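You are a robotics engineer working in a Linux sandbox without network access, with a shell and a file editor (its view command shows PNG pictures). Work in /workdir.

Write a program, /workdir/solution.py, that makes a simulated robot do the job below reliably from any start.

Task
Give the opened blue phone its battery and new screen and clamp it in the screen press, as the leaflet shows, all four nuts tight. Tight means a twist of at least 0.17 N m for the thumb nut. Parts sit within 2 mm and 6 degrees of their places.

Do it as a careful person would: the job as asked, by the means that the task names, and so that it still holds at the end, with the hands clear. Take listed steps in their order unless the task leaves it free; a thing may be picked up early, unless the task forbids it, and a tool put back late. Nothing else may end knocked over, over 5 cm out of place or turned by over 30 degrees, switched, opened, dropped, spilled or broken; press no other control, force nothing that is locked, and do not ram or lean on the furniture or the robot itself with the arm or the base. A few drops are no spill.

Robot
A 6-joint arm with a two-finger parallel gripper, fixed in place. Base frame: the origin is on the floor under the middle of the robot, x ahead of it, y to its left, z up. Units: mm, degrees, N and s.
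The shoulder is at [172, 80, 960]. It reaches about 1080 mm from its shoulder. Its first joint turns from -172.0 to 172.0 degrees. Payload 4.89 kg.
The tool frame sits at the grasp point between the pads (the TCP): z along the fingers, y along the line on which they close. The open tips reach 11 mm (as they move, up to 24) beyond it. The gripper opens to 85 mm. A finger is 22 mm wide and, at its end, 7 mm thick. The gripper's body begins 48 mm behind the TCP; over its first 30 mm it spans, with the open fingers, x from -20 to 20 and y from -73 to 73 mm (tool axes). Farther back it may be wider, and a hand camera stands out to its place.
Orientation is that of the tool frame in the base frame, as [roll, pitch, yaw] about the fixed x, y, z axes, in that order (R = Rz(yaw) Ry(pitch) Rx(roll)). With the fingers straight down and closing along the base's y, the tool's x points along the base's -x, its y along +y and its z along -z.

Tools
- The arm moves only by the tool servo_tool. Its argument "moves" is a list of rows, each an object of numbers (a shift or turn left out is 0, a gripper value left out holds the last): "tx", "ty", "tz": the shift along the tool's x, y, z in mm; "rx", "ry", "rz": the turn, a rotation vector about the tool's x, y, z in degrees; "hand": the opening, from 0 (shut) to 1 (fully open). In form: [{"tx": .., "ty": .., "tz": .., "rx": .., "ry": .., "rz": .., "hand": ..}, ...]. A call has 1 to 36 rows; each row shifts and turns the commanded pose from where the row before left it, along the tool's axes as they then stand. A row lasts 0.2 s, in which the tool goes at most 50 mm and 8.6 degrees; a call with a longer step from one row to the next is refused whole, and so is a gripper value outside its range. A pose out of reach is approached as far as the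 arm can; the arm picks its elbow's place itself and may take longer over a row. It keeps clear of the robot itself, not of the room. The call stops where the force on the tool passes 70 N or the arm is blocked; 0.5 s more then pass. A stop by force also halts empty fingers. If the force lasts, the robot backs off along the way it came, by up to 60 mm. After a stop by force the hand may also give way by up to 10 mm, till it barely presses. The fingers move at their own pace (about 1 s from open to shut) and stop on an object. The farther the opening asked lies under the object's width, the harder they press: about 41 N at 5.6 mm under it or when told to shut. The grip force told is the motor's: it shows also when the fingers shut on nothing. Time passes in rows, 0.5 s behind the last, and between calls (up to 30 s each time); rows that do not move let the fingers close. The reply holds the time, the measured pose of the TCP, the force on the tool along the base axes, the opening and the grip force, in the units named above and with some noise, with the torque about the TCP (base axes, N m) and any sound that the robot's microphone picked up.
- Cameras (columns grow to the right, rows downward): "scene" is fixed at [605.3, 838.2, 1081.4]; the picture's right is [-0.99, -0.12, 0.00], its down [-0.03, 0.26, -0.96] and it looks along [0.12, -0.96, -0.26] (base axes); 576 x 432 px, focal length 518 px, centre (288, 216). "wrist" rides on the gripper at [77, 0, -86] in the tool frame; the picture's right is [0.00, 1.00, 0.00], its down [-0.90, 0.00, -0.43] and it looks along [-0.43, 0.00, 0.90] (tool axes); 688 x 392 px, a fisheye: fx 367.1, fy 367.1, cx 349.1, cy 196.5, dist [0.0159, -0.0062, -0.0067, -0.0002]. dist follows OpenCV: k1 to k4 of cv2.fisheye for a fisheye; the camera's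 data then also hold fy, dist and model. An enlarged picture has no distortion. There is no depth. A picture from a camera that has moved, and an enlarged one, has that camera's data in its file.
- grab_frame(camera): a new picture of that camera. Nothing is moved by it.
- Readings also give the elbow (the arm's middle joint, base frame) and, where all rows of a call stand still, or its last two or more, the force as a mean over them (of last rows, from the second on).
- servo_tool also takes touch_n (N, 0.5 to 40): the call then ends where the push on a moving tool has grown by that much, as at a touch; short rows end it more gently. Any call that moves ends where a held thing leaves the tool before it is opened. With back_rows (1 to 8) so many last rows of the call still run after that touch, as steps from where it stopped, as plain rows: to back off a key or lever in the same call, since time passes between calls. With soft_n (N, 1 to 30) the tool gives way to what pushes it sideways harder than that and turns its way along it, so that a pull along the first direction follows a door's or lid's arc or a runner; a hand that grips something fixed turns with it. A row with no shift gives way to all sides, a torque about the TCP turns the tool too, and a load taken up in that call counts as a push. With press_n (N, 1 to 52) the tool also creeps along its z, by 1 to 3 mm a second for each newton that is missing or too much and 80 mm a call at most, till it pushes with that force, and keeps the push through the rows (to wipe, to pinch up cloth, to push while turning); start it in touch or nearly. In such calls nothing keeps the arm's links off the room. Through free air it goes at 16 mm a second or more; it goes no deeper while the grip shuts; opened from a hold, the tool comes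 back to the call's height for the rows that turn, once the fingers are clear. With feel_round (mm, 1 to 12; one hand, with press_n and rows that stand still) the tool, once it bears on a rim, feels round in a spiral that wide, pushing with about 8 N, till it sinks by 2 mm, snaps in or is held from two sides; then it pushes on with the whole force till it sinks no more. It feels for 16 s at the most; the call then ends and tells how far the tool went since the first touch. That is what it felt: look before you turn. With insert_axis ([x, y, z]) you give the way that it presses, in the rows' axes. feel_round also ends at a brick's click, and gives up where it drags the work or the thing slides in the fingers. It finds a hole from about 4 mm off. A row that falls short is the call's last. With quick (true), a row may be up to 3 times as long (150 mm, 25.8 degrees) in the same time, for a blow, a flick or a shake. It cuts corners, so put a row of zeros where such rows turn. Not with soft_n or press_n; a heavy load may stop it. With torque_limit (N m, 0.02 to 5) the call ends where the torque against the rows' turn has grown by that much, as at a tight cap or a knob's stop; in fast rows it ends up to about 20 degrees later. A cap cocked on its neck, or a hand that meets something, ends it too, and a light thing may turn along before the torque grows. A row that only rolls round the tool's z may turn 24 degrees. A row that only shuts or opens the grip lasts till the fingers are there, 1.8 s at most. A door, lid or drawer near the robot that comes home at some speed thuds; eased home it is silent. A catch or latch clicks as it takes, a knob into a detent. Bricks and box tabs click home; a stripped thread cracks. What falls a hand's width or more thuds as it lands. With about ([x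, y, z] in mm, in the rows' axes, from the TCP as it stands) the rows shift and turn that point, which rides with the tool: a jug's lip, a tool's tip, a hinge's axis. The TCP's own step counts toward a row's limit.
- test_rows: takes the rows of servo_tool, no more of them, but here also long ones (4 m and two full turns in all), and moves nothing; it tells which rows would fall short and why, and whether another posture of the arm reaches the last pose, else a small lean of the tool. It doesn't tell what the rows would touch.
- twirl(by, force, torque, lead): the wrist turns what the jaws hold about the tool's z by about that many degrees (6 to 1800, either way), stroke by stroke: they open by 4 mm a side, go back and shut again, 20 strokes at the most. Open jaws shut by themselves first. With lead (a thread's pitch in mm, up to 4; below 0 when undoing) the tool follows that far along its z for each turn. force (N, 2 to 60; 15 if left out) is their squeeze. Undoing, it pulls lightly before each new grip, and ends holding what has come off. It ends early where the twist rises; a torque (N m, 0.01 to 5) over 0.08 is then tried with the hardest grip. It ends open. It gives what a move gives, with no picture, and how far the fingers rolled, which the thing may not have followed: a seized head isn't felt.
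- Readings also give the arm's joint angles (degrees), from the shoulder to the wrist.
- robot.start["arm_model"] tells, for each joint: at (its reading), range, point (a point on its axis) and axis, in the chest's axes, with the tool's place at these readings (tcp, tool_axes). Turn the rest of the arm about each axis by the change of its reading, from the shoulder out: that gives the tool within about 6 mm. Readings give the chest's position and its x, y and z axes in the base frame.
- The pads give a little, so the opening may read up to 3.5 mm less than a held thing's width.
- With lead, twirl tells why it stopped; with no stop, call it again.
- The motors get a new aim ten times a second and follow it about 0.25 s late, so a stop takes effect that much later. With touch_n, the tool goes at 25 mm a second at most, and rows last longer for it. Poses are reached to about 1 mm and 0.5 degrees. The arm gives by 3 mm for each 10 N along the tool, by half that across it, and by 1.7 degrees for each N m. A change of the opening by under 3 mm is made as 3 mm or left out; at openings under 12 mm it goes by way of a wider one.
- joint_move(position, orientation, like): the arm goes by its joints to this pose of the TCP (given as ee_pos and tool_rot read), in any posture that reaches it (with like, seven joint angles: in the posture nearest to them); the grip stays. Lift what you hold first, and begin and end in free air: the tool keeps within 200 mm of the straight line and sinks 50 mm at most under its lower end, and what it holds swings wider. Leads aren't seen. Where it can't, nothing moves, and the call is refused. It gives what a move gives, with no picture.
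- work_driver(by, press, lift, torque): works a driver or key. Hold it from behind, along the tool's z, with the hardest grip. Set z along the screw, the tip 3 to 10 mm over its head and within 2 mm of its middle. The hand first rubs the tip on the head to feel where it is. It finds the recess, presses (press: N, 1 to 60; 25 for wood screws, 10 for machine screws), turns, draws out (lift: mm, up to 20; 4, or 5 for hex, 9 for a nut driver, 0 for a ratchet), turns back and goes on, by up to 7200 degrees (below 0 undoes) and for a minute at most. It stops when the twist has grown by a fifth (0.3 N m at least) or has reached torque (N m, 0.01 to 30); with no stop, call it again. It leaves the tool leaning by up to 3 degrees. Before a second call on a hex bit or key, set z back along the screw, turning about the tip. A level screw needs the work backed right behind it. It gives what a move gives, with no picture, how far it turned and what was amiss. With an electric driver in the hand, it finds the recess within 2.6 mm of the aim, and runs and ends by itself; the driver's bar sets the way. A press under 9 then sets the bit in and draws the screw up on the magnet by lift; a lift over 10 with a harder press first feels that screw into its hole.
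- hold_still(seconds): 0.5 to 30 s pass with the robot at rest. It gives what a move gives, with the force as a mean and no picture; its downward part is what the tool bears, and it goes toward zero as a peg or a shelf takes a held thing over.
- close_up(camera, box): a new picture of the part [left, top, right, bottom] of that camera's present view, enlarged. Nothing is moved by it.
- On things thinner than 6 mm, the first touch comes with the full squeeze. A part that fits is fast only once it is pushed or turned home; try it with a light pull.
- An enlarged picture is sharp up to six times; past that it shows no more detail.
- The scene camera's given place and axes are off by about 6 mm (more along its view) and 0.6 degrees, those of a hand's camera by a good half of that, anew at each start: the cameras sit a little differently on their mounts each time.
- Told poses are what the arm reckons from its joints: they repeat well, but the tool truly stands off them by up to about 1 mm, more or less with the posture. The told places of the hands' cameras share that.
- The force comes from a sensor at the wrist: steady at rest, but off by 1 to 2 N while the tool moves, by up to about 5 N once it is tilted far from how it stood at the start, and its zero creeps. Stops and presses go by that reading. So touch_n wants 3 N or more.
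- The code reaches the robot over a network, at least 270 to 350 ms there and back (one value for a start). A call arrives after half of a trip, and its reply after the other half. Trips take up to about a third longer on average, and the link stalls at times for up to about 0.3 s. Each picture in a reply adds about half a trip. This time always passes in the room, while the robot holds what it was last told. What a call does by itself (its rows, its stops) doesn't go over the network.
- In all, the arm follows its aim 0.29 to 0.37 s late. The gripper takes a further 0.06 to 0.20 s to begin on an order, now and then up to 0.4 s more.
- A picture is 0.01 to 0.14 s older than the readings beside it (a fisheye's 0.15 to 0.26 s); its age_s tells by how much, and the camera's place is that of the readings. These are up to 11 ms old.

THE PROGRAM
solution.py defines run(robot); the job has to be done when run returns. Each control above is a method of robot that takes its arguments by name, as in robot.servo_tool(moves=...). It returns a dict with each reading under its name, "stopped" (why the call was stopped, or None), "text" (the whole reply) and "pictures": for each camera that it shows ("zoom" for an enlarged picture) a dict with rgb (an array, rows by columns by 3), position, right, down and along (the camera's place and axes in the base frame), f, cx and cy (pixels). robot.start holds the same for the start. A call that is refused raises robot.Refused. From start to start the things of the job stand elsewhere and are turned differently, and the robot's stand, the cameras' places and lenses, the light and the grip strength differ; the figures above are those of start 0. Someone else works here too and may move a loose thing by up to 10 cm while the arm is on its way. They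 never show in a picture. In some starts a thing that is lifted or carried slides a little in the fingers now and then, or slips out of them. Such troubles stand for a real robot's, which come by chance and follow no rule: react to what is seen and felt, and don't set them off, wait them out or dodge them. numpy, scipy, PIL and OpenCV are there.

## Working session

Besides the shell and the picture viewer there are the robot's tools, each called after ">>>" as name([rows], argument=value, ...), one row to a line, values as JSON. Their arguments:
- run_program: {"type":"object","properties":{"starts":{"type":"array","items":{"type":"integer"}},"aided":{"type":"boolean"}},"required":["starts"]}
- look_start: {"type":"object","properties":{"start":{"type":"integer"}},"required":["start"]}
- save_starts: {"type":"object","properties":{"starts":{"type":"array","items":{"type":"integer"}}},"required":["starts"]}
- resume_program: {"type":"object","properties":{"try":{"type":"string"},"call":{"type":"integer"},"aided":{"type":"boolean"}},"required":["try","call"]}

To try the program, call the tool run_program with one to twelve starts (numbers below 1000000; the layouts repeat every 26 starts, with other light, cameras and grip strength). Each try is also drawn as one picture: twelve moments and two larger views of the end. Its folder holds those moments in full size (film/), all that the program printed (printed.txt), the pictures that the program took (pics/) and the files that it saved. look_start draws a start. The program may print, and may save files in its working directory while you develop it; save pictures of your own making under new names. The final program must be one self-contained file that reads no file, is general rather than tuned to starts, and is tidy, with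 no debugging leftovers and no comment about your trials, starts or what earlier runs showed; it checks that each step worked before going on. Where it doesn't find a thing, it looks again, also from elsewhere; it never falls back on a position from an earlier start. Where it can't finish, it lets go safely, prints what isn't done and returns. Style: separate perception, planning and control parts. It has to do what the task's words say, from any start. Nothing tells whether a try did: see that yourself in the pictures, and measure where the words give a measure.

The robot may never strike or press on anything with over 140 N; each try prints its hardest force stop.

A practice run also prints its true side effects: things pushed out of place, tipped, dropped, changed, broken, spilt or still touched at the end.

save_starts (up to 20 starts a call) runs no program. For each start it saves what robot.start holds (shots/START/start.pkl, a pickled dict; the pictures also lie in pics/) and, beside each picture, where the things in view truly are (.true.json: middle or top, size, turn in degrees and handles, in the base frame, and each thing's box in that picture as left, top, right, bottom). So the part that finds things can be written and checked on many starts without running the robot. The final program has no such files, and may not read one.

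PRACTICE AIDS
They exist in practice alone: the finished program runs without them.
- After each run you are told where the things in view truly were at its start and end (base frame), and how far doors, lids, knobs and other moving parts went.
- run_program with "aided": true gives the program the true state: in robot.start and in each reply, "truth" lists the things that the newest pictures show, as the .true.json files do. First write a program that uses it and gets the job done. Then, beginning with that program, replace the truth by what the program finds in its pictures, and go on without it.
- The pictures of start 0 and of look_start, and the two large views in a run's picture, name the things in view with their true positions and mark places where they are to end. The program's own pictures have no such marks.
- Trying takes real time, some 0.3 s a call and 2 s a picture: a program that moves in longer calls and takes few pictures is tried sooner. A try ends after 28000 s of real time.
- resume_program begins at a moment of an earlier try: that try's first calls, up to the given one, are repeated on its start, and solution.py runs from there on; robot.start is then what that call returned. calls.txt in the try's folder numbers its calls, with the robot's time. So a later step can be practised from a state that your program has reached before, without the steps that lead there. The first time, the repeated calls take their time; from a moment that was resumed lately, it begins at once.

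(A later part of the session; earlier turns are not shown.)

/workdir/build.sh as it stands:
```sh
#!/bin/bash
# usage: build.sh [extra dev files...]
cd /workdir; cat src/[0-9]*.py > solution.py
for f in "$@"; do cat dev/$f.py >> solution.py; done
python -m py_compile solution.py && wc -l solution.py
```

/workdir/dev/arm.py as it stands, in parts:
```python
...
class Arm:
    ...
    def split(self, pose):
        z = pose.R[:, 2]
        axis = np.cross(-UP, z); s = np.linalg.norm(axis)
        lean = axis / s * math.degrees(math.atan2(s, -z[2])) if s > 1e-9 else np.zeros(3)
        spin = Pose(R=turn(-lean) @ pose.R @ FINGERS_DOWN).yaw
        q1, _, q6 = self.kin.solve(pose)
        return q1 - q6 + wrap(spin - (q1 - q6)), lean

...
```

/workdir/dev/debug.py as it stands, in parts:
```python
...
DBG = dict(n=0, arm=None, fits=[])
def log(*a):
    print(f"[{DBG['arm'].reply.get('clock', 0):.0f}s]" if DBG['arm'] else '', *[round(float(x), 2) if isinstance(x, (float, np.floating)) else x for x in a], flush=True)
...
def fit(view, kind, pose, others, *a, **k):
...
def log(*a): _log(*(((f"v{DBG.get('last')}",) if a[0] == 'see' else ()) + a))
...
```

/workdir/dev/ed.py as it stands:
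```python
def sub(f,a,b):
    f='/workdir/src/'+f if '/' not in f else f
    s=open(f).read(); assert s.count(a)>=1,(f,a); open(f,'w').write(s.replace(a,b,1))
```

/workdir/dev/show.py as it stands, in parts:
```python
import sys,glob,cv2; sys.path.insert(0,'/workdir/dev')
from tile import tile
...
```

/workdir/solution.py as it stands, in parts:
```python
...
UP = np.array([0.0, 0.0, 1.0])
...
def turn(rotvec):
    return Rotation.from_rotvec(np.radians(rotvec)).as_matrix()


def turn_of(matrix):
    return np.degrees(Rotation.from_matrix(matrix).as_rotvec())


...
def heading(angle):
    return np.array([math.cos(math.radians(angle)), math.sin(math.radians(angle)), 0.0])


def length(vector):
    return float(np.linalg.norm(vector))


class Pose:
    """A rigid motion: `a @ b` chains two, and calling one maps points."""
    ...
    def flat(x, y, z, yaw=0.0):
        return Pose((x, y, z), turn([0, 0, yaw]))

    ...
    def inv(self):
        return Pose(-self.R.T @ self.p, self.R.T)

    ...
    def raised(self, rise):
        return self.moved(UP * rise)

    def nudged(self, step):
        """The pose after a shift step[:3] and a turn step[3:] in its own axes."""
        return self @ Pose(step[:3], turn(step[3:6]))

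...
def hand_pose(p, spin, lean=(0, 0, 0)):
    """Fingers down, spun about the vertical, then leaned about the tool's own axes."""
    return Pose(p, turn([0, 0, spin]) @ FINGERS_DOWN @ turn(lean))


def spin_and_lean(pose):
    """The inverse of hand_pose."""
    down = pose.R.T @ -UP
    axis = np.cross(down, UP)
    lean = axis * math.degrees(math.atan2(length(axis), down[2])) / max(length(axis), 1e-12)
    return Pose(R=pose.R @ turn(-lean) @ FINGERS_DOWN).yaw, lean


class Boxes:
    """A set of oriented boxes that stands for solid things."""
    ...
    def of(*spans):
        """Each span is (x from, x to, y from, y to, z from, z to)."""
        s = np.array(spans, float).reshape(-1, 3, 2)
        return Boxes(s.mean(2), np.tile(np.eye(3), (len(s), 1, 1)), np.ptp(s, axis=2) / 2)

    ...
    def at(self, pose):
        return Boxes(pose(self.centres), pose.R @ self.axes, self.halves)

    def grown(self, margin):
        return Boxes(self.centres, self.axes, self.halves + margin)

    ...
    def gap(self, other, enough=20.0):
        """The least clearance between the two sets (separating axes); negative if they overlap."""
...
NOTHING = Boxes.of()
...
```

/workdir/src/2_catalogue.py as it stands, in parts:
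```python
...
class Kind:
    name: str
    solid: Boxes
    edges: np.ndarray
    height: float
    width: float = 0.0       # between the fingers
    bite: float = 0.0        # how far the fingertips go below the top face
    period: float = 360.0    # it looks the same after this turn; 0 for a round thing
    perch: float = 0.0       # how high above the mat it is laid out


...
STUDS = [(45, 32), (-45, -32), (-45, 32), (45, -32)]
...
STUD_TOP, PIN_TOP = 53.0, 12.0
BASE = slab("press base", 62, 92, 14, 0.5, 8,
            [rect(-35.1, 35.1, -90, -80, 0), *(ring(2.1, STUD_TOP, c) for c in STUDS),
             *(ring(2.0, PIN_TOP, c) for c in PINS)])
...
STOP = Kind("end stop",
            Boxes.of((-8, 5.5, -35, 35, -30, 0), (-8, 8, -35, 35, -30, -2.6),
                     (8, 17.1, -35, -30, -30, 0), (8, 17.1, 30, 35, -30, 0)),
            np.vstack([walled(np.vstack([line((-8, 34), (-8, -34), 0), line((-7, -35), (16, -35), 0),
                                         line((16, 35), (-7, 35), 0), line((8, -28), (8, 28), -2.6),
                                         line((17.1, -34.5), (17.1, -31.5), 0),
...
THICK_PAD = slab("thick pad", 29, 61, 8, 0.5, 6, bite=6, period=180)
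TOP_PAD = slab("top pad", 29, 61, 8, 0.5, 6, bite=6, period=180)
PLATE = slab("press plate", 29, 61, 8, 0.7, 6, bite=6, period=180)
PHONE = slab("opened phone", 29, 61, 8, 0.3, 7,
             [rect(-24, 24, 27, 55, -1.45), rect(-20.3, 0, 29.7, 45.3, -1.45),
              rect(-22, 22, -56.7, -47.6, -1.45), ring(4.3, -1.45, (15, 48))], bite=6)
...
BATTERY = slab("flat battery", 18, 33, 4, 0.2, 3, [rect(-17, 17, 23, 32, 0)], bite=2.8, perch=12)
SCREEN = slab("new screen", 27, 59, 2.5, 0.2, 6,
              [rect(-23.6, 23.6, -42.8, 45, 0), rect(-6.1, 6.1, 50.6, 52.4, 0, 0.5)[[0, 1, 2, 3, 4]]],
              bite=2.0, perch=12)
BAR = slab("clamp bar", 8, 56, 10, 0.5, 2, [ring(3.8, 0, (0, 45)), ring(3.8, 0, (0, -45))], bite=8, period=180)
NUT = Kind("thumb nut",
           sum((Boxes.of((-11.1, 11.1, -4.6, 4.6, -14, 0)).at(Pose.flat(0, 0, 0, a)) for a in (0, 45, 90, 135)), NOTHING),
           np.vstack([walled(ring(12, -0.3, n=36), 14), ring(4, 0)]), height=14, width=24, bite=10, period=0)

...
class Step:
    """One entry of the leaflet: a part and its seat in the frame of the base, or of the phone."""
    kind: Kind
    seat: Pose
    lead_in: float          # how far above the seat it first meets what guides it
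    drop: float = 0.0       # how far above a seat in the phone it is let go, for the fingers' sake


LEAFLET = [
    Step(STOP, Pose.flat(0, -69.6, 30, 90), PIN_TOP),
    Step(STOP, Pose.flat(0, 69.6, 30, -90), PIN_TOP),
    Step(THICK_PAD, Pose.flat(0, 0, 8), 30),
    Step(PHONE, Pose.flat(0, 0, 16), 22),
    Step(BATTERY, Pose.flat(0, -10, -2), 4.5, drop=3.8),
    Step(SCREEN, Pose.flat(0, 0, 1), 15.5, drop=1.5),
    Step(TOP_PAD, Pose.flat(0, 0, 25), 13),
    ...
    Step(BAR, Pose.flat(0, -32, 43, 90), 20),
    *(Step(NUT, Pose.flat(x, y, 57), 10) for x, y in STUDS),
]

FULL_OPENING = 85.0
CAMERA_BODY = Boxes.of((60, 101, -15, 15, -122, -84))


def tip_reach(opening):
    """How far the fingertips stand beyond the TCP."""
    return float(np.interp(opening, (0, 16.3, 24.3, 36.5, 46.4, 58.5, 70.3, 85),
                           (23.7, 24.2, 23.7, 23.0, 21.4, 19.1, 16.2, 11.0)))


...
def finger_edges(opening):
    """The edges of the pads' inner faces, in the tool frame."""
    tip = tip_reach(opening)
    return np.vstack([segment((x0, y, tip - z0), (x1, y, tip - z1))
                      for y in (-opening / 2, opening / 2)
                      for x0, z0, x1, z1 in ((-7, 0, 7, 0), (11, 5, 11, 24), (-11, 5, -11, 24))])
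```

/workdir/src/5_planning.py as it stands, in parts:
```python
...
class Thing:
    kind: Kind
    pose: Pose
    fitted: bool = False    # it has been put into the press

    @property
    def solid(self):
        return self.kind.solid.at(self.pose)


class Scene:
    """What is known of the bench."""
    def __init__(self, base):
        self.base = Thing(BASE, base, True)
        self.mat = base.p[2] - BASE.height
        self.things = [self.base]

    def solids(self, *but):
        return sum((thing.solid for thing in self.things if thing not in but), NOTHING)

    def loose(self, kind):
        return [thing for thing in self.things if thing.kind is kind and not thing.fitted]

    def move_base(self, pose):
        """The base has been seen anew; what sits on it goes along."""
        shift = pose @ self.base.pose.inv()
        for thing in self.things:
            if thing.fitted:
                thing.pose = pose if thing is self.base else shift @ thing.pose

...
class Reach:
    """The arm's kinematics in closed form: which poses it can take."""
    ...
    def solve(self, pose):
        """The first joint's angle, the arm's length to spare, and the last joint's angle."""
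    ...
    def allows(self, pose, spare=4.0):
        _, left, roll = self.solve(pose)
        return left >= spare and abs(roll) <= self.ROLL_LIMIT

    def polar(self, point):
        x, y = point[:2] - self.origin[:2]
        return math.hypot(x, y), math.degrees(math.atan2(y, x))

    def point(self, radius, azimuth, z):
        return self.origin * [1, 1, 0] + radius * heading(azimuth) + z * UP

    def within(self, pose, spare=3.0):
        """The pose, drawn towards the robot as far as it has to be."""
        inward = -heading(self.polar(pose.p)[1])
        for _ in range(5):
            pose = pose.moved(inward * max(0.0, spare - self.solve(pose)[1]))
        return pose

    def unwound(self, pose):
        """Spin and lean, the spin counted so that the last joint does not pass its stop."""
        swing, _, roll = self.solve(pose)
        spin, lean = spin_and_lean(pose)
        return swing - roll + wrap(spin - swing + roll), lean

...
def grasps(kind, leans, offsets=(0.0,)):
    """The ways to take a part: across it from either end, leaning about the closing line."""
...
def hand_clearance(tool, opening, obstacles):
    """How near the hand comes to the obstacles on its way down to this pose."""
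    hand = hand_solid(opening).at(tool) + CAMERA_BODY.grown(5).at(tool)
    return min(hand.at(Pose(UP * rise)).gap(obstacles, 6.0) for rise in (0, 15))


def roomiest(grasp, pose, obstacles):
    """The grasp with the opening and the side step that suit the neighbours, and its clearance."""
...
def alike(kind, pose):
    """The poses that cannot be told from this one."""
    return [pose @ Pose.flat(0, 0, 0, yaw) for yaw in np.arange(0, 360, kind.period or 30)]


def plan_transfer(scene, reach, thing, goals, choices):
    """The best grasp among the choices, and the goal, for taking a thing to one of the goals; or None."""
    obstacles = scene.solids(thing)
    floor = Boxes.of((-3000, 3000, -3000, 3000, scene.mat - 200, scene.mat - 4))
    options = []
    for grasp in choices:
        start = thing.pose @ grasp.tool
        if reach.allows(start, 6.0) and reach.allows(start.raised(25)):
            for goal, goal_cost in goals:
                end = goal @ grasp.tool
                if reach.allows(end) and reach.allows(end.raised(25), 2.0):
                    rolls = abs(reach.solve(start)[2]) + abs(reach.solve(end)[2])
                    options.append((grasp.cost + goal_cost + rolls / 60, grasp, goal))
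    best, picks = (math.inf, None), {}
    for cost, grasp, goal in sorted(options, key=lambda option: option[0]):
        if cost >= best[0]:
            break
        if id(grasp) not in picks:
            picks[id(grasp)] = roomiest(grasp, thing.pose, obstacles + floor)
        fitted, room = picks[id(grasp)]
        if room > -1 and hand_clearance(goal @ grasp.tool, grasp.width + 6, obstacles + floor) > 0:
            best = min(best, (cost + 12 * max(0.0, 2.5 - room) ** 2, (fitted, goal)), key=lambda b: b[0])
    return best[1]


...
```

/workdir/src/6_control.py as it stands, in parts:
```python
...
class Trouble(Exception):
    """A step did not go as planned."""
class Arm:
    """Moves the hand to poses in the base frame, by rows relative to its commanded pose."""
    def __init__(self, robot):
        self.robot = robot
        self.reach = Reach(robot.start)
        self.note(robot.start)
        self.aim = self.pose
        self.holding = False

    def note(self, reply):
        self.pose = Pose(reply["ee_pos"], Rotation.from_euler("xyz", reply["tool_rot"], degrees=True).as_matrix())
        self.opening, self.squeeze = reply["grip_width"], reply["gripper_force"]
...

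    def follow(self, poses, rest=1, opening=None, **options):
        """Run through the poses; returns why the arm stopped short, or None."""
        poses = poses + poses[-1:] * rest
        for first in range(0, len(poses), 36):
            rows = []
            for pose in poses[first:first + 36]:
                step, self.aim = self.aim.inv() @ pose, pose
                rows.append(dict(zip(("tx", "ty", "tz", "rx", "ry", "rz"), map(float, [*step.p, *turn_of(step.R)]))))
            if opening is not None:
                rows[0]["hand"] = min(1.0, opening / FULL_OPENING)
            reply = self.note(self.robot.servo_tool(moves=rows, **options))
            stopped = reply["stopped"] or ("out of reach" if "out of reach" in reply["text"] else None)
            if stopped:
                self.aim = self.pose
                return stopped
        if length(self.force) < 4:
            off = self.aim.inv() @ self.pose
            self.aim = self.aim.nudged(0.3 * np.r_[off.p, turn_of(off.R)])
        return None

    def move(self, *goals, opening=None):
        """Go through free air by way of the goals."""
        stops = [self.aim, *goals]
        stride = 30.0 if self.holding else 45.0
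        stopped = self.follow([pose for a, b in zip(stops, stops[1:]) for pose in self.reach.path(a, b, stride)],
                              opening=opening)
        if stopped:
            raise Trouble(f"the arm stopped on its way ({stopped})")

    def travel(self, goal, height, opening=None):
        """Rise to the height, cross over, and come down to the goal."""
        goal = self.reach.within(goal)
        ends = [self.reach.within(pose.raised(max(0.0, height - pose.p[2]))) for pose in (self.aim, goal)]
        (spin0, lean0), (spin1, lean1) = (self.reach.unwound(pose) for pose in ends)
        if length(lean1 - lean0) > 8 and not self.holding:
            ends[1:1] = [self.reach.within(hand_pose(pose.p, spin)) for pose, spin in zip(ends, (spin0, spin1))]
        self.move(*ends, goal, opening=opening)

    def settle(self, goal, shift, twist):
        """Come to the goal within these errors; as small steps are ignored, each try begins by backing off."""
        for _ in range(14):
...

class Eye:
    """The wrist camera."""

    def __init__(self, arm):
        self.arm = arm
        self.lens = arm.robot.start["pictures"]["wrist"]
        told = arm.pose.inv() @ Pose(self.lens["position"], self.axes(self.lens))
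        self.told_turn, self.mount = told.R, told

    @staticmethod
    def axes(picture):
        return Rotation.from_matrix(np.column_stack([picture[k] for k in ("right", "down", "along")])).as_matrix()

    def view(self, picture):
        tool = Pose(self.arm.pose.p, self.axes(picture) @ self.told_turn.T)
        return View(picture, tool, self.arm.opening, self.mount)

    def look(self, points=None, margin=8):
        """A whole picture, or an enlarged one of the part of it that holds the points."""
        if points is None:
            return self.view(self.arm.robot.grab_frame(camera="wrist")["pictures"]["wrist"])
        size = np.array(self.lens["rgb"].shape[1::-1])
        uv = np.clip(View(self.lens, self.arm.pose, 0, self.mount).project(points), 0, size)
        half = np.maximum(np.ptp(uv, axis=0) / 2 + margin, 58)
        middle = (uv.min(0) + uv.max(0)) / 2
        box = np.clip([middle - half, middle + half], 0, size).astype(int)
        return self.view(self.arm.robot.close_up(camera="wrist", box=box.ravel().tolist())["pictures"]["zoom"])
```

```bash
cd /workdir; python - <<'E'
import sys; sys.path.insert(0,'dev')
from ed import sub
sub('2_catalogue.py',"""    drop: float = 0.0       # how far above a seat in the phone it is let go, for the fingers' sake
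""","""    ledge: float = None     # for a seat in the phone: the height of the face on which the fingertips would land
""")
sub('2_catalogue.py',"4.5, drop=3.8","4.5, ledge=-1.5")
sub('2_catalogue.py',"15.5, drop=1.5","15.5, ledge=0.0")
sub('2_catalogue.py',"Step(NUT, Pose.flat(x, y, 57), 10) for x, y in STUDS),\n]\n","""Step(NUT, Pose.flat(x, y, 57), 10) for x, y in STUDS),
]
THREAD_PITCH = 1.0
THREAD_START = 6.2      # how far above its seat a nut meets the thread
NUT_TORQUE = 0.25       # N m; with a margin over the 0.17 that is asked
""")
sub('5_planning.py',"""        self.things = [self.base]
""","""        self.things = [self.base]
        self.taken = NOTHING    # room on the mat that is not free, though no part stands there
""")
sub('5_planning.py','''
    @property
    def ceiling(self):
        """The height above which nothing of the job stands in the way."""
        return max(self.solids().corners()[:, 2].max(), self.base.pose.p[2] + STUD_TOP) + 9
''','''
    def host(self, step):
        return next(t for t in self.things if t.fitted and t.kind is (BASE if step.ledge is None else PHONE))

    def seat(self, step):
        return self.host(step).pose @ step.seat

    def top(self, *but):
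        return self.solids(*but).corners()[:, 2].max()

    @property
    def floor(self):
        return Boxes.of((-3000, 3000, -3000, 3000, self.mat - 200, self.mat - 4))
''')
s=open('src/5_planning.py').read()
i=s.index('def plan_transfer'); s=s[:i]+'''def tips_of(tool, opening):
    """The height of the lowest point of the fingertips."""
    return tool([0, 0, tip_reach(opening)])[2] - 8.0 * abs(tool.R[2, 0])


def letting_go(scene, step, tool, width):
    """The hand's pose for a seat; over a seat in the phone it has to stay higher, and the part falls the rest."""
    if step.ledge is None:
        return tool
    return tool.raised(max(0.0, scene.host(step).pose.p[2] + step.ledge + 0.5 - tips_of(tool, width)))


def can_deliver(scene, reach, thing, end, width):
    return (reach.allows(end) and reach.allows(end.raised(25), 2.0)
            and hand_clearance(end, width + 4, scene.solids(thing) + scene.floor) > 0)


def plan_transfer(scene, reach, thing, goals, choices, step=None):
    """The best grasp among the choices, and the goal, for taking a thing to one of the goals; or None."""
    options = []
    for grasp in choices:
        start = thing.pose @ grasp.tool
        if reach.allows(start, 6.0) and reach.allows(start.raised(25)):
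            grasp, room = roomiest(grasp, thing.pose, scene.solids(thing) + scene.floor)
            cost = grasp.cost + 12 * max(0.0, 2.5 - room) ** 2 + abs(reach.solve(start)[2]) / 60
            if room > -1:
                options += [(cost + extra + abs(reach.solve(goal @ grasp.tool)[2]) / 60, grasp, goal)
                            for goal, extra in goals]
    for _, grasp, goal in sorted(options, key=lambda option: option[0]):
        end = letting_go(scene, step, goal @ grasp.tool, grasp.width) if step else goal @ grasp.tool
        if can_deliver(scene, reach, thing, end, grasp.width):
            return grasp, goal
    return None


def plan_fitting(scene, reach, thing, step):
    """A grasp that takes the thing straight to its seat; leaning only if the seat is too far for an upright hand."""
    kind, seat = thing.kind, scene.seat(step)
    offsets = (0, -12, 12) if kind.width > 50 else (0,)
    upright = reach.solve(hand_pose(seat.p + UP * 40, 0))[1] > 3
    choices = grasps(kind, (0,) if upright or kind is NUT else range(-16, 17, 4), offsets)
    return plan_transfer(scene, reach, thing, [(pose, 0.0) for pose in alike(kind, seat)], choices, step)


def plan_parking(scene, reach, thing):
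    """A grasp, leaning if need be, that takes the thing to a free place within easy reach."""
    offsets = (0, -22, 22) if thing.kind.period and thing.kind is not STOP else (0,)
    choices = grasps(thing.kind, range(-40, 41, 4), offsets)
    return plan_transfer(scene, reach, thing, parking_places(scene, reach, thing), choices)


def parking_places(scene, reach, thing):
    """Free poses on the mat within easy reach, among the other things, each with a cost."""
    kind = thing.kind
    obstacles = scene.solids(thing) + scene.taken
    hull = cv2.convexHull(scene.spread.astype(np.float32))
    room = kind.solid.grown([24, 12 if kind.period else 24, 0])
    _, azimuth = reach.polar(thing.pose.p)
    places = []
    for radius, swing in itertools.product(range(600, 890, 20), np.arange(-50, 50, 1.5)):
        p = reach.point(radius, azimuth + swing, scene.mat + kind.height)
        if cv2.pointPolygonTest(hull, (p[0], p[1]), True) > 25:
            places += [(length(p - thing.pose.p) / 15 + abs(twist) / 8, Pose.flat(*p, thing.pose.yaw + swing + twist))
                       for twist in ((0, -35, 35, -70, 70) if kind.period else (0,))]
    free = ((pose, cost) for cost, pose in sorted(places, key=lambda place: place[0])
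            if room.at(pose).gap(obstacles, 1.0) > 0)
    return list(itertools.islice(free, 25))


def plan_hooking(scene, reach, thing):
    """A path for the shut fingertips that swings one end of a long, far thing towards the robot; or None."""
    _, azimuth = reach.polar(thing.pose.p)
    half = np.abs(thing.kind.solid.corners()).max(0)
    outward = math.copysign(1, thing.pose.R[:, 0] @ heading(azimuth))
    others = scene.solids(thing)
    options = []
    for end, lean, spin in itertools.product((-1, 1), range(-40, 41, 4), (0, 160, 180, 200)):
        R = hand_pose(UP, azimuth + spin, (0, lean, 0)).R
        for behind in range(4, 60, 3):
            tips = thing.pose([outward * (half[0] + behind), end * 0.65 * half[1], 2.5 - thing.kind.height])
            start = Pose(tips + UP * 8.0 * abs(R[2, 0]) - R[:, 2] * tip_reach(0), R)
            if not reach.allows(start, 6.0) or hand_clearance(start, 0, thing.solid) > 3:
                break
        if reach.allows(start, 6.0) and hand_clearance(start, 0, others + scene.floor) > 1:
            pivot = thing.pose([0, -end * 0.5 * half[1], 0])
            swings = [Pose(pivot) @ Pose.flat(0, 0, 0, end * outward * a) @ Pose(-pivot) for a in range(0, 71, 5)]
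            path = [Pose(swing(start.p), R) for swing in swings]
            blocked = sum(thing.solid.at(swing).gap(others) < 2 or hand_clearance(pose, 0, others) < 2
                          for swing, pose in zip(swings[::2], path[::2]))
            if all(reach.allows(pose) for pose in path):
                nearer = end * thing.pose.R[:, 1] @ heading(azimuth)
                options.append((abs(lean) + 15 * blocked + 60 * nearer, path, swings[-3] @ thing.pose))
    return min(options, key=lambda option: option[0])[1:] if options else None

'''
open('src/5_planning.py','w').write(s)
sub('5_planning.py',"""        self.taken = NOTHING""","""        self.spread = self.base.solid.corners()[:, :2]    # points of the mat on which things have been seen
        self.taken = NOTHING""")
sub('5_planning.py',"""    def solids(self""","""    def add(self, thing):
        self.things.append(thing)
        self.spread = np.r_[self.spread, thing.solid.corners()[:, :2]]
        if thing.kind.perch:
            self.taken += Boxes.of((-50, 50, -80, 80, -20, 0)).at(thing.pose)

    def solids(self""")
s=open('src/6_control.py').read()
i=s.index('    def follow'); j=s.index('class Eye')
s=s[:i]+'''    def follow(self, poses, rest=1, opening=None, **options):
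        """Run through the poses; returns why the arm stopped short, or None."""
        poses = poses + poses[-1:] * rest
        for first in range(0, len(poses), 36):
            rows = []
            for pose in poses[first:first + 36]:
                step, self.aim = self.aim.inv() @ pose, pose
                rows.append(dict(zip(("tx", "ty", "tz", "rx", "ry", "rz"), map(float, [*step.p, *turn_of(step.R)]))))
            if opening is not None:
                rows[0]["hand"] = min(1.0, opening / FULL_OPENING)
            reply = self.note(self.robot.servo_tool(moves=rows, **options))
            stopped = reply["stopped"] or ("out of reach" if "out of reach" in reply["text"] else None)
            if stopped:
                self.aim = self.pose
                break
        if self.holding and not self.has(self.holding):
            self.holding = None
            raise Trouble("the part slipped out of the fingers")
        if not stopped and length(self.force) < 5:
            off = self.aim.inv() @ self.pose
            self.aim = self.aim.nudged((0.3 if length(off.p) < 1.2 else 0.7) * np.r_[off.p, turn_of(off.R)])
        return stopped

    def route(self, goals, stride):
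        stops = [self.aim, *goals]
        return [pose for a, b in zip(stops, stops[1:]) for pose in self.reach.path(a, b, stride)]

    def move(self, *goals, opening=None):
        """Go through free air by way of the goals."""
        stopped = self.follow(self.route(goals, 30.0 if self.holding else 45.0), opening=opening)
        if stopped:
            raise Trouble(f"the arm stopped on its way ({stopped})")

    def travel(self, goal, height, opening=None):
        """Rise to the height, cross over, and come down to the goal."""
        goal = self.reach.within(goal)
        ends = [self.reach.within(pose.raised(max(0.0, height - pose.p[2]))) for pose in (self.aim, goal)]
        (spin0, lean0), (spin1, lean1) = (self.reach.unwound(pose) for pose in ends)
        if length(lean1 - lean0) > 8 and not self.holding:
            ends[1:1] = [self.reach.within(hand_pose(pose.p, spin)) for pose, spin in zip(ends, (spin0, spin1))]
        if opening is not None and self.aim.p[2] < height - 5:
            self.move(ends.pop(0))
        self.move(*ends, goal, opening=opening)

    def settle(self, goal, shift, twist):
        """Come to the goal within these errors; as small steps are ignored, each try begins by backing off."""
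        for _ in range(12):
            off = goal.inv() @ self.pose
            if (np.abs(off.p) <= shift).all() and abs(turn_of(off.R)[2]) <= twist or length(self.force) > 6:
                return
            self.move(goal.raised(2.5), goal.raised(2.5), goal)

    def feel_along(self, goals, force):
        """Go gently by way of the goals; returns whether something was met."""
        return self.follow(self.route(goals, 2.5), rest=0, touch_n=force) is not None

    def roll(self, angle, end, **options):
        """Turn about the tool's own axis, clockwise from above, while the TCP goes to `end`."""
        n = max(1, math.ceil(abs(angle) / 22))
        spin, start = spin_and_lean(self.aim)[0], self.aim.p
        return self.follow([hand_pose(start + (end - start) * k / n, spin - angle * k / n) for k in range(1, n + 1)],
                           rest=0, **options)

    def jaws(self, opening):
        self.holding = None
        self.note(self.robot.servo_tool(moves=[{"hand": float(np.clip(opening / FULL_OPENING, 0, 1))}]))

    def grip(self, width):
        """Shut on a thing of this width; returns whether it is between the fingers."""
        self.jaws(width - 5.6)
        self.holding = width if self.has(width) else None
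        return self.has(width)

    def has(self, width):
        return self.squeeze > 6 and width - 4 < self.opening < width + 1.5

    def twirl(self, **options):
        reply = self.note(self.robot.twirl(**options))
        self.aim, self.holding = self.pose, None
        return reply


'''+s[j:]
s=s.replace("self.holding = False","self.holding = None     # the width of what is in the fingers")
open('src/6_control.py','w').write(s)
E
cat > src/7_job.py <<'E'

# ======================================================================================
# The job
# ======================================================================================

SEEN = 0.45         # the share of a part's edges that must be found for it to count as seen
ATTEMPTS = 8


class Job:
    def __init__(self, robot):
        self.arm = Arm(robot)
        self.reach = self.arm.reach
        self.eye = Eye(self.arm)
        self.scene = None
        self.held = None        # the thing in the fingers, and its grasp

    # ---- looking -------------------------------------------------------------------

    def calibrate(self, base):
        """Look at the base from several sides to learn where the camera sits on the hand."""
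        _, azimuth = self.reach.polar(base.p)
        corners = BASE.solid.grown(8).at(base).corners()
        views = []
        for spin, lean, back in ((0, -20, 70), (0, 0, 0), (-110, 0, 20), (110, 0, 20)):
            spot = base.p + UP * 150 - heading(azimuth) * back
            self.arm.travel(hand_pose(spot, azimuth + spin, (0, lean, 0)), spot[2], FULL_OPENING)
            views.append(self.eye.look(corners))
        self.arm.jaws(45)
        fingers = [self.eye.look(self.arm.pose(finger_edges(self.arm.opening)[:, :3]), 25)]
        base, self.eye.mount, quality = calibrate(views, fingers, base, self.eye.mount, NOTHING)
        log("calibrated", base, quality, self.eye.mount.p)
        return base

    def see(self, thing, view, sigma, spans=None):
        pose, quality = fit(view, thing.kind, thing.pose, self.scene.solids(thing), sigma, spans)
        log("see", thing.kind.name, pose, quality, (thing.pose.inv() @ pose))
        return pose, quality

    def see_base(self, view):
        pose, quality = self.see(self.scene.base, view, (2, 2, 0.2, 0, 0, 1), (3, 3, 0, 0, 0, 1.5))
        if quality < SEEN:
            raise Trouble("the base is not where it was")
        self.scene.move_base(pose)

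    def see_held(self, view):
        """Measure how the part sits in the fingers; it may have slid or swung between the pads."""
        thing, grasp = self.held
        thing.pose = view.tool @ grasp.tool.inv()
        closing = np.abs(grasp.tool.R[:, 1]) > 0.7
        pose, quality = self.see(thing, view, np.r_[np.where(closing, 0.3, [2, 2, 0.3]), np.where(closing, 1, 0.3)])
        if quality < 0.75 * thing.kind.clarity:
            slid = self.see(thing, view, np.r_[np.where(closing, 0.3, 3), np.where(closing, 5, 0.3)],
                            np.r_[np.where(closing, 0, [12, 12, 5]), np.where(closing, 12, 0)])
            if slid[1] > quality + 0.1:
                pose, quality = slid
        thing.pose, grasp.tool = pose, pose.inv() @ view.tool
        if quality < 0.3:
            raise Trouble(f"it is unclear how the {thing.kind.name} sits in the fingers")

    def inspect(self, thing):
        """Look at a loose part from close by."""
        radius, azimuth = self.reach.polar(thing.pose.p)
        height = max(self.clear_height(), thing.pose.p[2] + 105 + 0.8 * max(0.0, radius - 900))
        self.arm.travel(hand_pose(self.reach.point(radius + 10, azimuth, height), azimuth), height, FULL_OPENING)
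        view = self.eye.look(thing.solid.grown(14).corners())
        pose, quality = self.see(thing, view, (3, 3, 0.3, 0, 0, 3), (10, 10, 0, 0, 0, 8))
        if quality < 0.75 * thing.kind.clarity:
            raise Trouble(f"the {thing.kind.name} is not where it was")
        thing.pose = pose

    # ---- handling ------------------------------------------------------------------

    def clear_height(self):
        """The height of the TCP at which the hand, and what it holds, pass over everything."""
        if not self.held:
            return self.scene.top() + 35
        thing, grasp = self.held
        hanging = self.arm.pose.p[2] - thing.kind.solid.at(self.arm.pose @ grasp.tool.inv()).corners()[:, 2].min()
        return self.scene.top(thing) + 10 + max(hanging, 25.0)

    def pick(self, thing, grasp):
        kind = thing.kind

        def at_part():
            return thing.pose @ grasp.tool @ Pose((0, grasp.aside, 0))

        self.arm.travel(at_part().raised(max(kind.bite + 12, self.clear_height() - at_part().p[2])),
                        self.clear_height(), grasp.width + grasp.slack)
        if self.arm.follow(self.arm.route([at_part().raised(kind.bite + 10)], 5.0), touch_n=8):
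            raise Trouble(f"the hand met something over the {kind.name}")
        view = self.eye.look(thing.solid.grown(4).corners())
        pose, quality = self.see(thing, view, (2, 2, 0.3, 0, 0, 1.5), (2.5, 2.5, 0, 0, 0, 1.5))
        if quality < SEEN:
            raise Trouble(f"the {kind.name} is no longer under the hand")
        thing.pose = pose
        if self.arm.feel_along([at_part().raised(kind.bite + 2.5), at_part()], 6):
            raise Trouble(f"the fingers met something beside the {kind.name}")
        self.arm.settle(at_part(), (1, 1, 0.3 if kind.bite < 4 else 0.7), 1)
        off = (thing.pose @ grasp.tool).inv() @ self.arm.pose
        if not self.arm.grip(grasp.width):
            raise Trouble(f"the {kind.name} is not between the fingers")
        log("gripped", self.arm.opening, self.arm.squeeze, self.arm.force)
        grasp.tool = grasp.tool @ Pose(off.p * [1, 0, 1], turn(turn_of(off.R) * [0, 1, 0]))
        self.held = thing, grasp

    def let_go(self, slack):
        self.arm.jaws(self.held[1].width + slack)
        self.held = None

    def park(self, goal):
        """Set the held part down on the mat."""
        thing, grasp = self.held
        height = self.clear_height()
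        self.arm.travel((goal @ grasp.tool).raised(height - (goal @ grasp.tool).p[2]), height)
        self.see_held(self.eye.look(self.held_corners()))
        end = goal @ grasp.tool
        self.arm.move(end.raised(22))
        self.arm.feel_along([end.raised(-6)], 5)
        if self.arm.pose.p[2] > end.p[2] + 3:
            self.scene.taken += thing.kind.solid.at(goal)
            raise Trouble(f"something lies where the {thing.kind.name} was to be set down")
        thing.pose = goal
        self.let_go(8)

    def held_corners(self):
        thing, grasp = self.held
        return thing.kind.solid.grown(8).at(self.arm.pose @ grasp.tool.inv()).corners()

    def hook(self, thing, path, outcome):
        """Swing a far part nearer with the shut fingertips."""
        height = self.clear_height()
        self.arm.travel(path[0].raised(height - path[0].p[2]), height, 0)
        self.arm.move(path[0].raised(thing.kind.height + 25))
        if self.arm.feel_along(path[:1], 6):
            raise Trouble(f"the fingers met something behind the {thing.kind.name}")
        self.arm.feel_along(path[1:], 12)
        thing.pose = outcome

    def place(self, step, goal):
        """Carry the held part to its seat, correcting by sight on the way down, and let it go there."""
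        thing, grasp = self.held
        turned = self.scene.seat(step).inv() @ goal

        def target():
            return letting_go(self.scene, step, self.scene.seat(step) @ turned @ grasp.tool, grasp.width)

        height = self.clear_height()
        self.arm.travel(target().raised(height - target().p[2]), height)
        rises = [step.lead_in + 5, step.lead_in + 2] if step.ledge is None else [step.lead_in + 3, 3.5, 0]
        for rise in rises:
            view = self.eye.look(np.r_[self.scene.base.solid.corners(), self.held_corners()])
            self.see_held(view)
            self.see_base(view)
            if not can_deliver(self.scene, self.reach, thing, target(), grasp.width):
                raise Trouble(f"the {thing.kind.name} has slid too far in the fingers")
            here = target().raised(max(self.arm.aim.p[2] - target().p[2], rise + 2))
            if self.arm.follow(self.arm.route([here, target().raised(rise)], 5.0), touch_n=8):
                raise Trouble(f"the {thing.kind.name} met something over its seat")
        if step.ledge is None:
            self.arm.settle(target().raised(rises[-1]), (0.4, 0.4, 1), 0.3)
            self.push_home(target().raised(THREAD_START if thing.kind is NUT else 0))
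        else:
            self.arm.settle(target(), (0.25, 0.25, 0.3), 0.2)
        log("down", target().inv() @ self.arm.pose, self.arm.force)
        thing.pose = self.scene.seat(step) @ turned
        if thing.kind is NUT:
            self.spin_down(thing, THREAD_START - 0.7)
        else:
            self.let_go(3.2 if thing.kind is BATTERY else 5)

    def push_home(self, end):
        """Lower the held part until it bears; a catch on the way gets a second, firmer try."""
        for force in (7, 12):
            self.arm.feel_along([end.raised(-2)], force)
            if self.arm.pose.p[2] < end.p[2] + 1.5:
                return
            log("caught", end.inv() @ self.arm.pose, self.arm.force)
            self.arm.move(end.raised(self.arm.pose.p[2] - end.p[2] + 2.5))
        raise Trouble(f"the {self.held[0].kind.name} does not go home")

    def spin_down(self, nut, travel):
        """Run the nut in the fingers down its thread in long strokes; stops early if it binds."""
        self.held = None
        spot = np.r_[nut.pose.p[:2], self.arm.pose.p[2]]
        left = 360.0 * travel / THREAD_PITCH
        while True:
            stroke = np.clip(165 - self.reach.solve(self.arm.aim)[2], 0, left)
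            spot = spot - UP * THREAD_PITCH * stroke / 360
            bound = self.arm.roll(stroke, spot, torque_limit=0.1)
            log("stroke", stroke, bound, self.arm.force, self.arm.reply["ft_torque"][2], self.arm.pose.p - spot)
            self.arm.jaws(NUT.width + 7)
            left -= stroke
            if bound or left < 5:
                return
            self.arm.aim = Pose(self.arm.pose.p, self.arm.aim.R)
            self.arm.roll(-min(left, 165 + self.reach.solve(self.arm.aim)[2]), spot)
            if not self.arm.grip(NUT.width):
                raise Trouble("the nut is no longer on its stud")

    def check_seated(self, thing, step):
        """Step back and see that the part sits in its place."""
        self.arm.travel(self.arm.aim.raised(max(45, self.clear_height() - self.arm.aim.p[2])), 0)
        self.arm.jaws(FULL_OPENING)
        view = self.eye.look(self.scene.base.solid.corners())
        thing.fitted = True
        try:
            self.see_base(view)
        finally:
            thing.fitted = False
        seat = thing.pose
        pose, quality = self.see(thing, view, (1, 1, 1.5, 1, 1, 1))
        off = seat.inv() @ pose
        log("placed", thing.kind.name, off, quality)
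        if quality < SEEN or length(off.p[:2]) > 1.8 or abs(off.p[2]) > 1.6 or abs(off.yaw) > 3 or off.tilt > 2:
            raise Trouble(f"the {thing.kind.name} is not seated")
        thing.pose, thing.fitted = self.see(thing, view, (1, 1, 0, 0, 0, 1))[0], True

    def recover(self):
        """After a mishap: raise the hand, set down what it still holds, and take stock anew."""
        if not self.arm.holding:
            self.held = None
            self.arm.jaws(self.arm.opening + 4)
        self.arm.travel(self.arm.aim.raised(max(0.0, self.clear_height() - self.arm.aim.p[2])), 0)
        if self.held:
            thing, grasp = self.held
            thing.pose = self.arm.pose @ grasp.tool.inv()
            for goal, _ in parking_places(self.scene, self.reach, thing):
                if can_deliver(self.scene, self.reach, thing, goal @ grasp.tool, grasp.width):
                    return self.park(goal)
        self.take_stock()

    # ---- the steps -----------------------------------------------------------------

    def try_step(self, step):
        """One move towards getting a part in; returns whether it is in."""
        scene, reach = self.scene, self.reach
        if not scene.loose(step.kind):
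            raise Trouble(f"no {step.kind.name} was found")
        thing = min(scene.loose(step.kind), key=lambda t: reach.polar(t.pose.p)[0])
        self.inspect(thing)
        if way := plan_fitting(scene, reach, thing, step):
            log("plan fit", step.kind.name, spin_and_lean(way[0].tool), way[0].tool.p, way[0].slack, way[0].aside)
            self.pick(thing, way[0])
            self.place(step, way[1])
            self.check_seated(thing, step)
            return True
        if way := plan_parking(scene, reach, thing):
            log("plan park", step.kind.name, spin_and_lean(way[0].tool), way[0].tool.p, way[0].slack, way[0].aside, way[1])
            self.pick(thing, way[0])
            self.park(way[1])
        elif way := plan_hooking(scene, reach, thing):
            log("plan hook", way[0][0], spin_and_lean(way[0][0]), way[1])
            self.hook(thing, *way)
            self.take_stock()
        else:
            raise Trouble(f"there is no way to take the {step.kind.name}")
        return False

    def persist(self, action, *arguments):
        """Repeat an action until it reports success, recovering from mishaps in between."""
        mishap = None
        for _ in range(ATTEMPTS):
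            try:
                if mishap or self.held:
                    self.recover()
                    mishap = None
                    if self.held:
                        continue
                if action(*arguments):
                    return
            except Trouble as trouble:
                log("TROUBLE", trouble)
                mishap = trouble
        raise mishap or Trouble("the part could not be brought within reach")

    def turn_nut(self, nut, torque):
        """Turn a nut until it takes the torque; returns how far it went."""
        swing = self.reach.solve(hand_pose(nut.pose.p, 0))[0]
        at_nut = hand_pose(nut.pose.p + UP * (tip_reach(NUT.width) - NUT.bite), swing + 40)
        self.arm.travel(at_nut.raised(NUT.bite + 14), self.clear_height(), NUT.width + 10)
        if self.arm.feel_along([at_nut], 8):
            raise Trouble("the fingers met something beside a nut")
        for _ in range(2):
            reply = self.arm.twirl(by=400, torque=torque, lead=THREAD_PITCH)
            log("twirl", torque, reply["stopped"], reply["ft_torque"], reply["text"].split("chest axes")[0].split("\n")[0], {k: v for k, v in reply.items() if k in ("fingers rolled", "strokes") or "tw" in k})
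            if reply["stopped"]:
                break

    def tighten(self):
        nuts = [thing for thing in self.scene.things if thing.kind is NUT and thing.fitted]
        for torque in (0.05, NUT_TORQUE, NUT_TORQUE):
            for nut in nuts:
                self.turn_nut(nut, torque)
        return True

    def run(self):
        self.survey()
        for step in LEAFLET:
            self.persist(self.try_step, step)
        self.persist(self.tighten)
        self.arm.travel(self.arm.aim.raised(120), 0)
        self.eye.look(self.scene.base.solid.corners())

    def outposts(self):
        """Poses from which the bench is searched."""
        radius, azimuth = self.reach.polar(self.scene.base.pose.p)
        far = np.clip(radius - 80, 620, 740)
        for out, swing, spin in ((far, 17, 0), (far, -2, 0), (far, -21, 0), (470, -20, 0), (470, 15, 0)):
            yield hand_pose(self.reach.point(out, azimuth + swing, self.scene.mat + 320), azimuth + swing + spin)


def run(robot):
    Job(robot).run()
E
python - <<'E'
import sys; sys.path.insert(0,'/workdir/dev')
from ed import sub
sub('2_catalogue.py',"""    perch: float = 0.0 ""","""    clarity: float = 0.9     # the share of its edges that a good picture shows
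    perch: float = 0.0 """)
sub('2_catalogue.py',"bite=10, period=0","bite=10, period=0, clarity=0.75")
E
cat > dev/aided.py <<'E'

KINDS = {k.name: k for k in (BASE, STOP, THICK_PAD, TOP_PAD, PLATE, PHONE, BATTERY, SCREEN, BAR, NUT)}
def true_pose(t):
    k = KINDS[t['name']]
    z = {BASE: t['foot_top_z'][0] + 14, SCREEN: t['centre'][2] + 1.5}.get(k, t['foot_top_z'][1])
    P = Pose.flat(*t['centre'][:2], z, t['yaw'] + (-90 if k in (STOP, BAR) else 0))
    return P @ Pose((-4.5, 0, 0)) if k is STOP else P
def aided_stock(self):
    sc = self.scene; sc.things = [t for t in sc.things if t.fitted]
    for pose in self.outposts():
        self.arm.travel(pose, pose.p[2], FULL_OPENING)
        r = self.arm.robot.grab_frame(camera='wrist'); v = self.eye.view(r['pictures']['wrist'])
        DBG['s'] = DBG.get('s', 0) + 1
        pickle.dump(dict(pic=r['pictures']['wrist'], tool=(v.tool.p, v.tool.R), mount=(v.mount.p, v.mount.R), opening=v.opening, truth=r['truth'], base=(sc.base.pose.p, sc.base.pose.R)), open(f"s{DBG['s']:02d}.pkl", 'wb'))
        for t in r['truth'] + (self.arm.robot.start['truth'] if DBG['s'] == 5 else []):
            if t['name'] in KINDS and t['name'] != 'press base':
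                P = true_pose(t).raised(sc.mat - 742)
                if not any(o.kind.name == t['name'] and length(o.pose.p - P.p) < 6 for o in sc.things):
                    sc.add(Thing(KINDS[t['name']], P))
                    if DBG['s'] > 5 or t['tilt']: log('stock', t['name'], t['centre'], t['yaw'], t['tilt'])
def aided_survey(self):
    T = self.arm.robot.start['truth']
    for az in (0, -35):
        self.arm.travel(hand_pose(self.reach.point(620, az, 1080), az), 1080, FULL_OPENING)
        r = self.arm.robot.grab_frame(camera='wrist'); v = self.eye.view(r['pictures']['wrist'])
        pickle.dump(dict(pic=r['pictures']['wrist'], tool=(v.tool.p, v.tool.R), mount=(v.mount.p, v.mount.R), opening=v.opening, truth=r['truth']), open(f"b{-az:02d}.pkl", 'wb'))
    self.scene = Scene(self.calibrate(true_pose([t for t in T if t['name'] == 'press base'][0])))
    self.take_stock()
Job.survey = aided_survey; Job.take_stock = aided_stock
E
cat >> dev/debug.py <<'E'
_note = Arm.note
def _arm_note(self, reply):
    r = _note(self, reply)
    known = ('clock', 'ee_pos', 'tool_rot', 'contact_force', 'mean force', 'ft_torque', 'grip_width', 'gripper_force', 'joint', 'elbow', 'chest', 'truth', 'fingers rolled', 'strokes')
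    extra = [l for l in reply.get('text', '').split('\n') if l.strip() and not l.startswith(known)]
    if extra and DBG['arm']: log('  !', ' | '.join(extra)[:300])
    return r
Arm.note = _arm_note
E
./build.sh debug aided
cat > dev/plantest.py <<'E'
import sys,json,pickle,time,os; os.chdir('/tmp'); out=sys.stdout; sys.path.insert(0,'/workdir')
from solution import *
import solution; sys.stdout=out
if not hasattr(solution,'true_pose'): exec(open('/workdir/dev/aided.py').read().split('def aided_stock')[0])
for s in map(int,sys.argv[1:] or range(26)):
    t0=time.time(); st=pickle.load(open(f'/workdir/shots/{s}/start.pkl','rb')); reach=Reach(st); T={}
    for c in('scene','wrist'):
        for t in json.load(open(f'/workdir/shots/{s}/pics/000_{c}.true.json'))['things']: T[(t['name'],tuple(t['centre']))]=t
    sc=Scene(true_pose([t for t in T.values() if t['name']=='press base'][0]))
    for t in T.values():
        if t['name'] in KINDS and t['name']!='press base': sc.add(Thing(KINDS[t['name']],true_pose(t)))
    o=[]
    for step in LEAFLET:
        if not sc.loose(step.kind): o.append('?'); continue
        th=min(sc.loose(step.kind),key=lambda t:reach.polar(t.pose.p)[0]); d=step.kind.name.split()[-1][:4]
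        for i in range(4):
            if w:=plan_fitting(sc,reach,th,step):
                g=w[0]; room=roomiest(g,th.pose,sc.solids(th))[1]; l=spin_and_lean(g.tool)[1][1]
                if room<2.4 or l or g.width==70: d+=f'(room {room:.1f} w{g.width:.0f} l{l:.0f})'
                th.pose,th.fitted=w[1],True; break
            if w:=plan_parking(sc,reach,th): d+=f' P{spin_and_lean(w[0].tool)[1][1]:.0f}w{w[0].width:.0f}'; th.pose=w[1]
            elif w:=plan_hooking(sc,reach,th): d+=f' H{spin_and_lean(w[0][0])[1][1]:.0f}'; th.pose=w[1]
            else: d+=' NONE'; break
        if len(d)>4: o.append(d)
    print(s,f'{time.time()-t0:.0f}s',' | '.join(o),flush=True)
E
python dev/plantest.py
```

```text
1256 solution.py
0 0s pad(room 1.5 w58 l0)
1 0s pad(room 2.1 w58 l0)
2 1s stop P-32w70 | bar P0w16
3 0s 
4 0s 
5 0s bar P-12w16
6 1s bar H-16 P-8w16 | bar NONE | nut P-4w24
7 0s 
8 1s phon(room 2.4 w58 l0) | bar H-20 P-8w16
9 1s stop P-12w16 | plat P0w58 | nut P-4w24
10 1s stop P-8w70 | nut P-4w24
11 1s stop P-36w70 | pad P-4w58 | plat P0w58 | nut P-4w24 | nut P-20w24
12 1s phon P-4w58 | plat P-8w58 | nut P-12w24 | nut P-16w24Traceback (most recent call last):
  File "/workdir/dev/plantest.py", line 17, in <module>
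    if w:=plan_fitting(sc,reach,th,step):
          ~~~~~~~~~~~~^^^^^^^^^^^^^^^^^^
  File "/workdir/solution.py", line 676, in plan_fitting
    kind, seat = thing.kind, scene.seat(step)
                             ~~~~~~~~~~^^^^^^
  File "/workdir/solution.py", line 525, in seat
    return self.host(step).pose @ step.seat
           ~~~~~~~~~^^^^^^
  File "/workdir/solution.py", line 522, in host
    return next(t for t in self.things if t.fitted and t.kind is (BASE if step.ledge is None else PHONE))
StopIteration
```

```bash
cd /workdir; sed -i "s/        for i in range(4):/        if step.ledge is not None and not any(t.kind is PHONE and t.fitted for t in sc.things): continue\n        for i in range(4):/" dev/plantest.py; python dev/plantest.py $(seq 13 25); cat > /tmp/t.py <<'E'
import sys; out=sys.stdout; sys.path.insert(0,'/workdir')
from solution import *
sys.stdout=out
import pickle
r=Reach(pickle.load(open('/workdir/shots/6/start.pkl','rb')))
for spin in (0,160,170,180,190,200):
    print(spin,[(l,round(r.solve(hand_pose(r.point(1000,0,765),spin,(0,l,0)))[1]+1000),round(r.solve(hand_pose(r.point(1000,0,765),spin,(0,l,0)))[2])) for l in ((0,20,30,40,50) if spin==0 else (0,-20,-30,-40,-50))])
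E
cd /tmp; python t.py
```

```text
13 2s phon P0w58 P0w58 P0w58 P0w58 | plat P-12w58 | nut P-4w24 | nut P-12w24
14 1s bar NONE | nut P-4w24 | nut P-12w24
15 1s stop P-8w70 | pad(room -0.8 w58 l0) | plat P-8w58 | nut P-12w24 | nut P-20w24
16 1s bar P-20w16 | nut P-4w24
17 0s pad(room 0.0 w58 l0)
18 1s stop(room 4.0 w70 l0) | stop P-36w16 | plat P-8w58 | nut P-12w24 | nut P-16w24
19 0s stop P-20w16
20 1s nut P-8w24
21 1s stop P-20w16 | nut P-12w24 | nut P-12w24
22 1s stop P-4w16 | stop P-24w70 | pad P0w58 | plat P-8w58 | bar P-4w16
23 1s stop P-8w16 | nut P-24w24
24 1s stop P-8w16 | pad P0w58 | bar P-4w16
25 0s bar P-16w16
0 [(0, 925, -8), (20, 834, -7), (30, 789, -6), (40, 745, -5), (50, 703, -4)]
160 [(0, 925, -168), (-20, 839, -169), (-30, 796, -170), (-40, 753, -172), (-50, 713, -173)]
170 [(0, 925, -178), (-20, 835, -178), (-30, 790, -178), (-40, 746, -178), (-50, 705, -179)]
180 [(0, 925, 172), (-20, 834, 173), (-30, 789, 174), (-40, 745, 175), (-50, 703, 176)]
190 [(0, 925, 162), (-20, 836, 165), (-30, 791, 166), (-40, 748, 168), (-50, 707, 170)]
200 [(0, 925, 152), (-20, 840, 156), (-30, 797, 158), (-40, 756, 161), (-50, 716, 164)]
```

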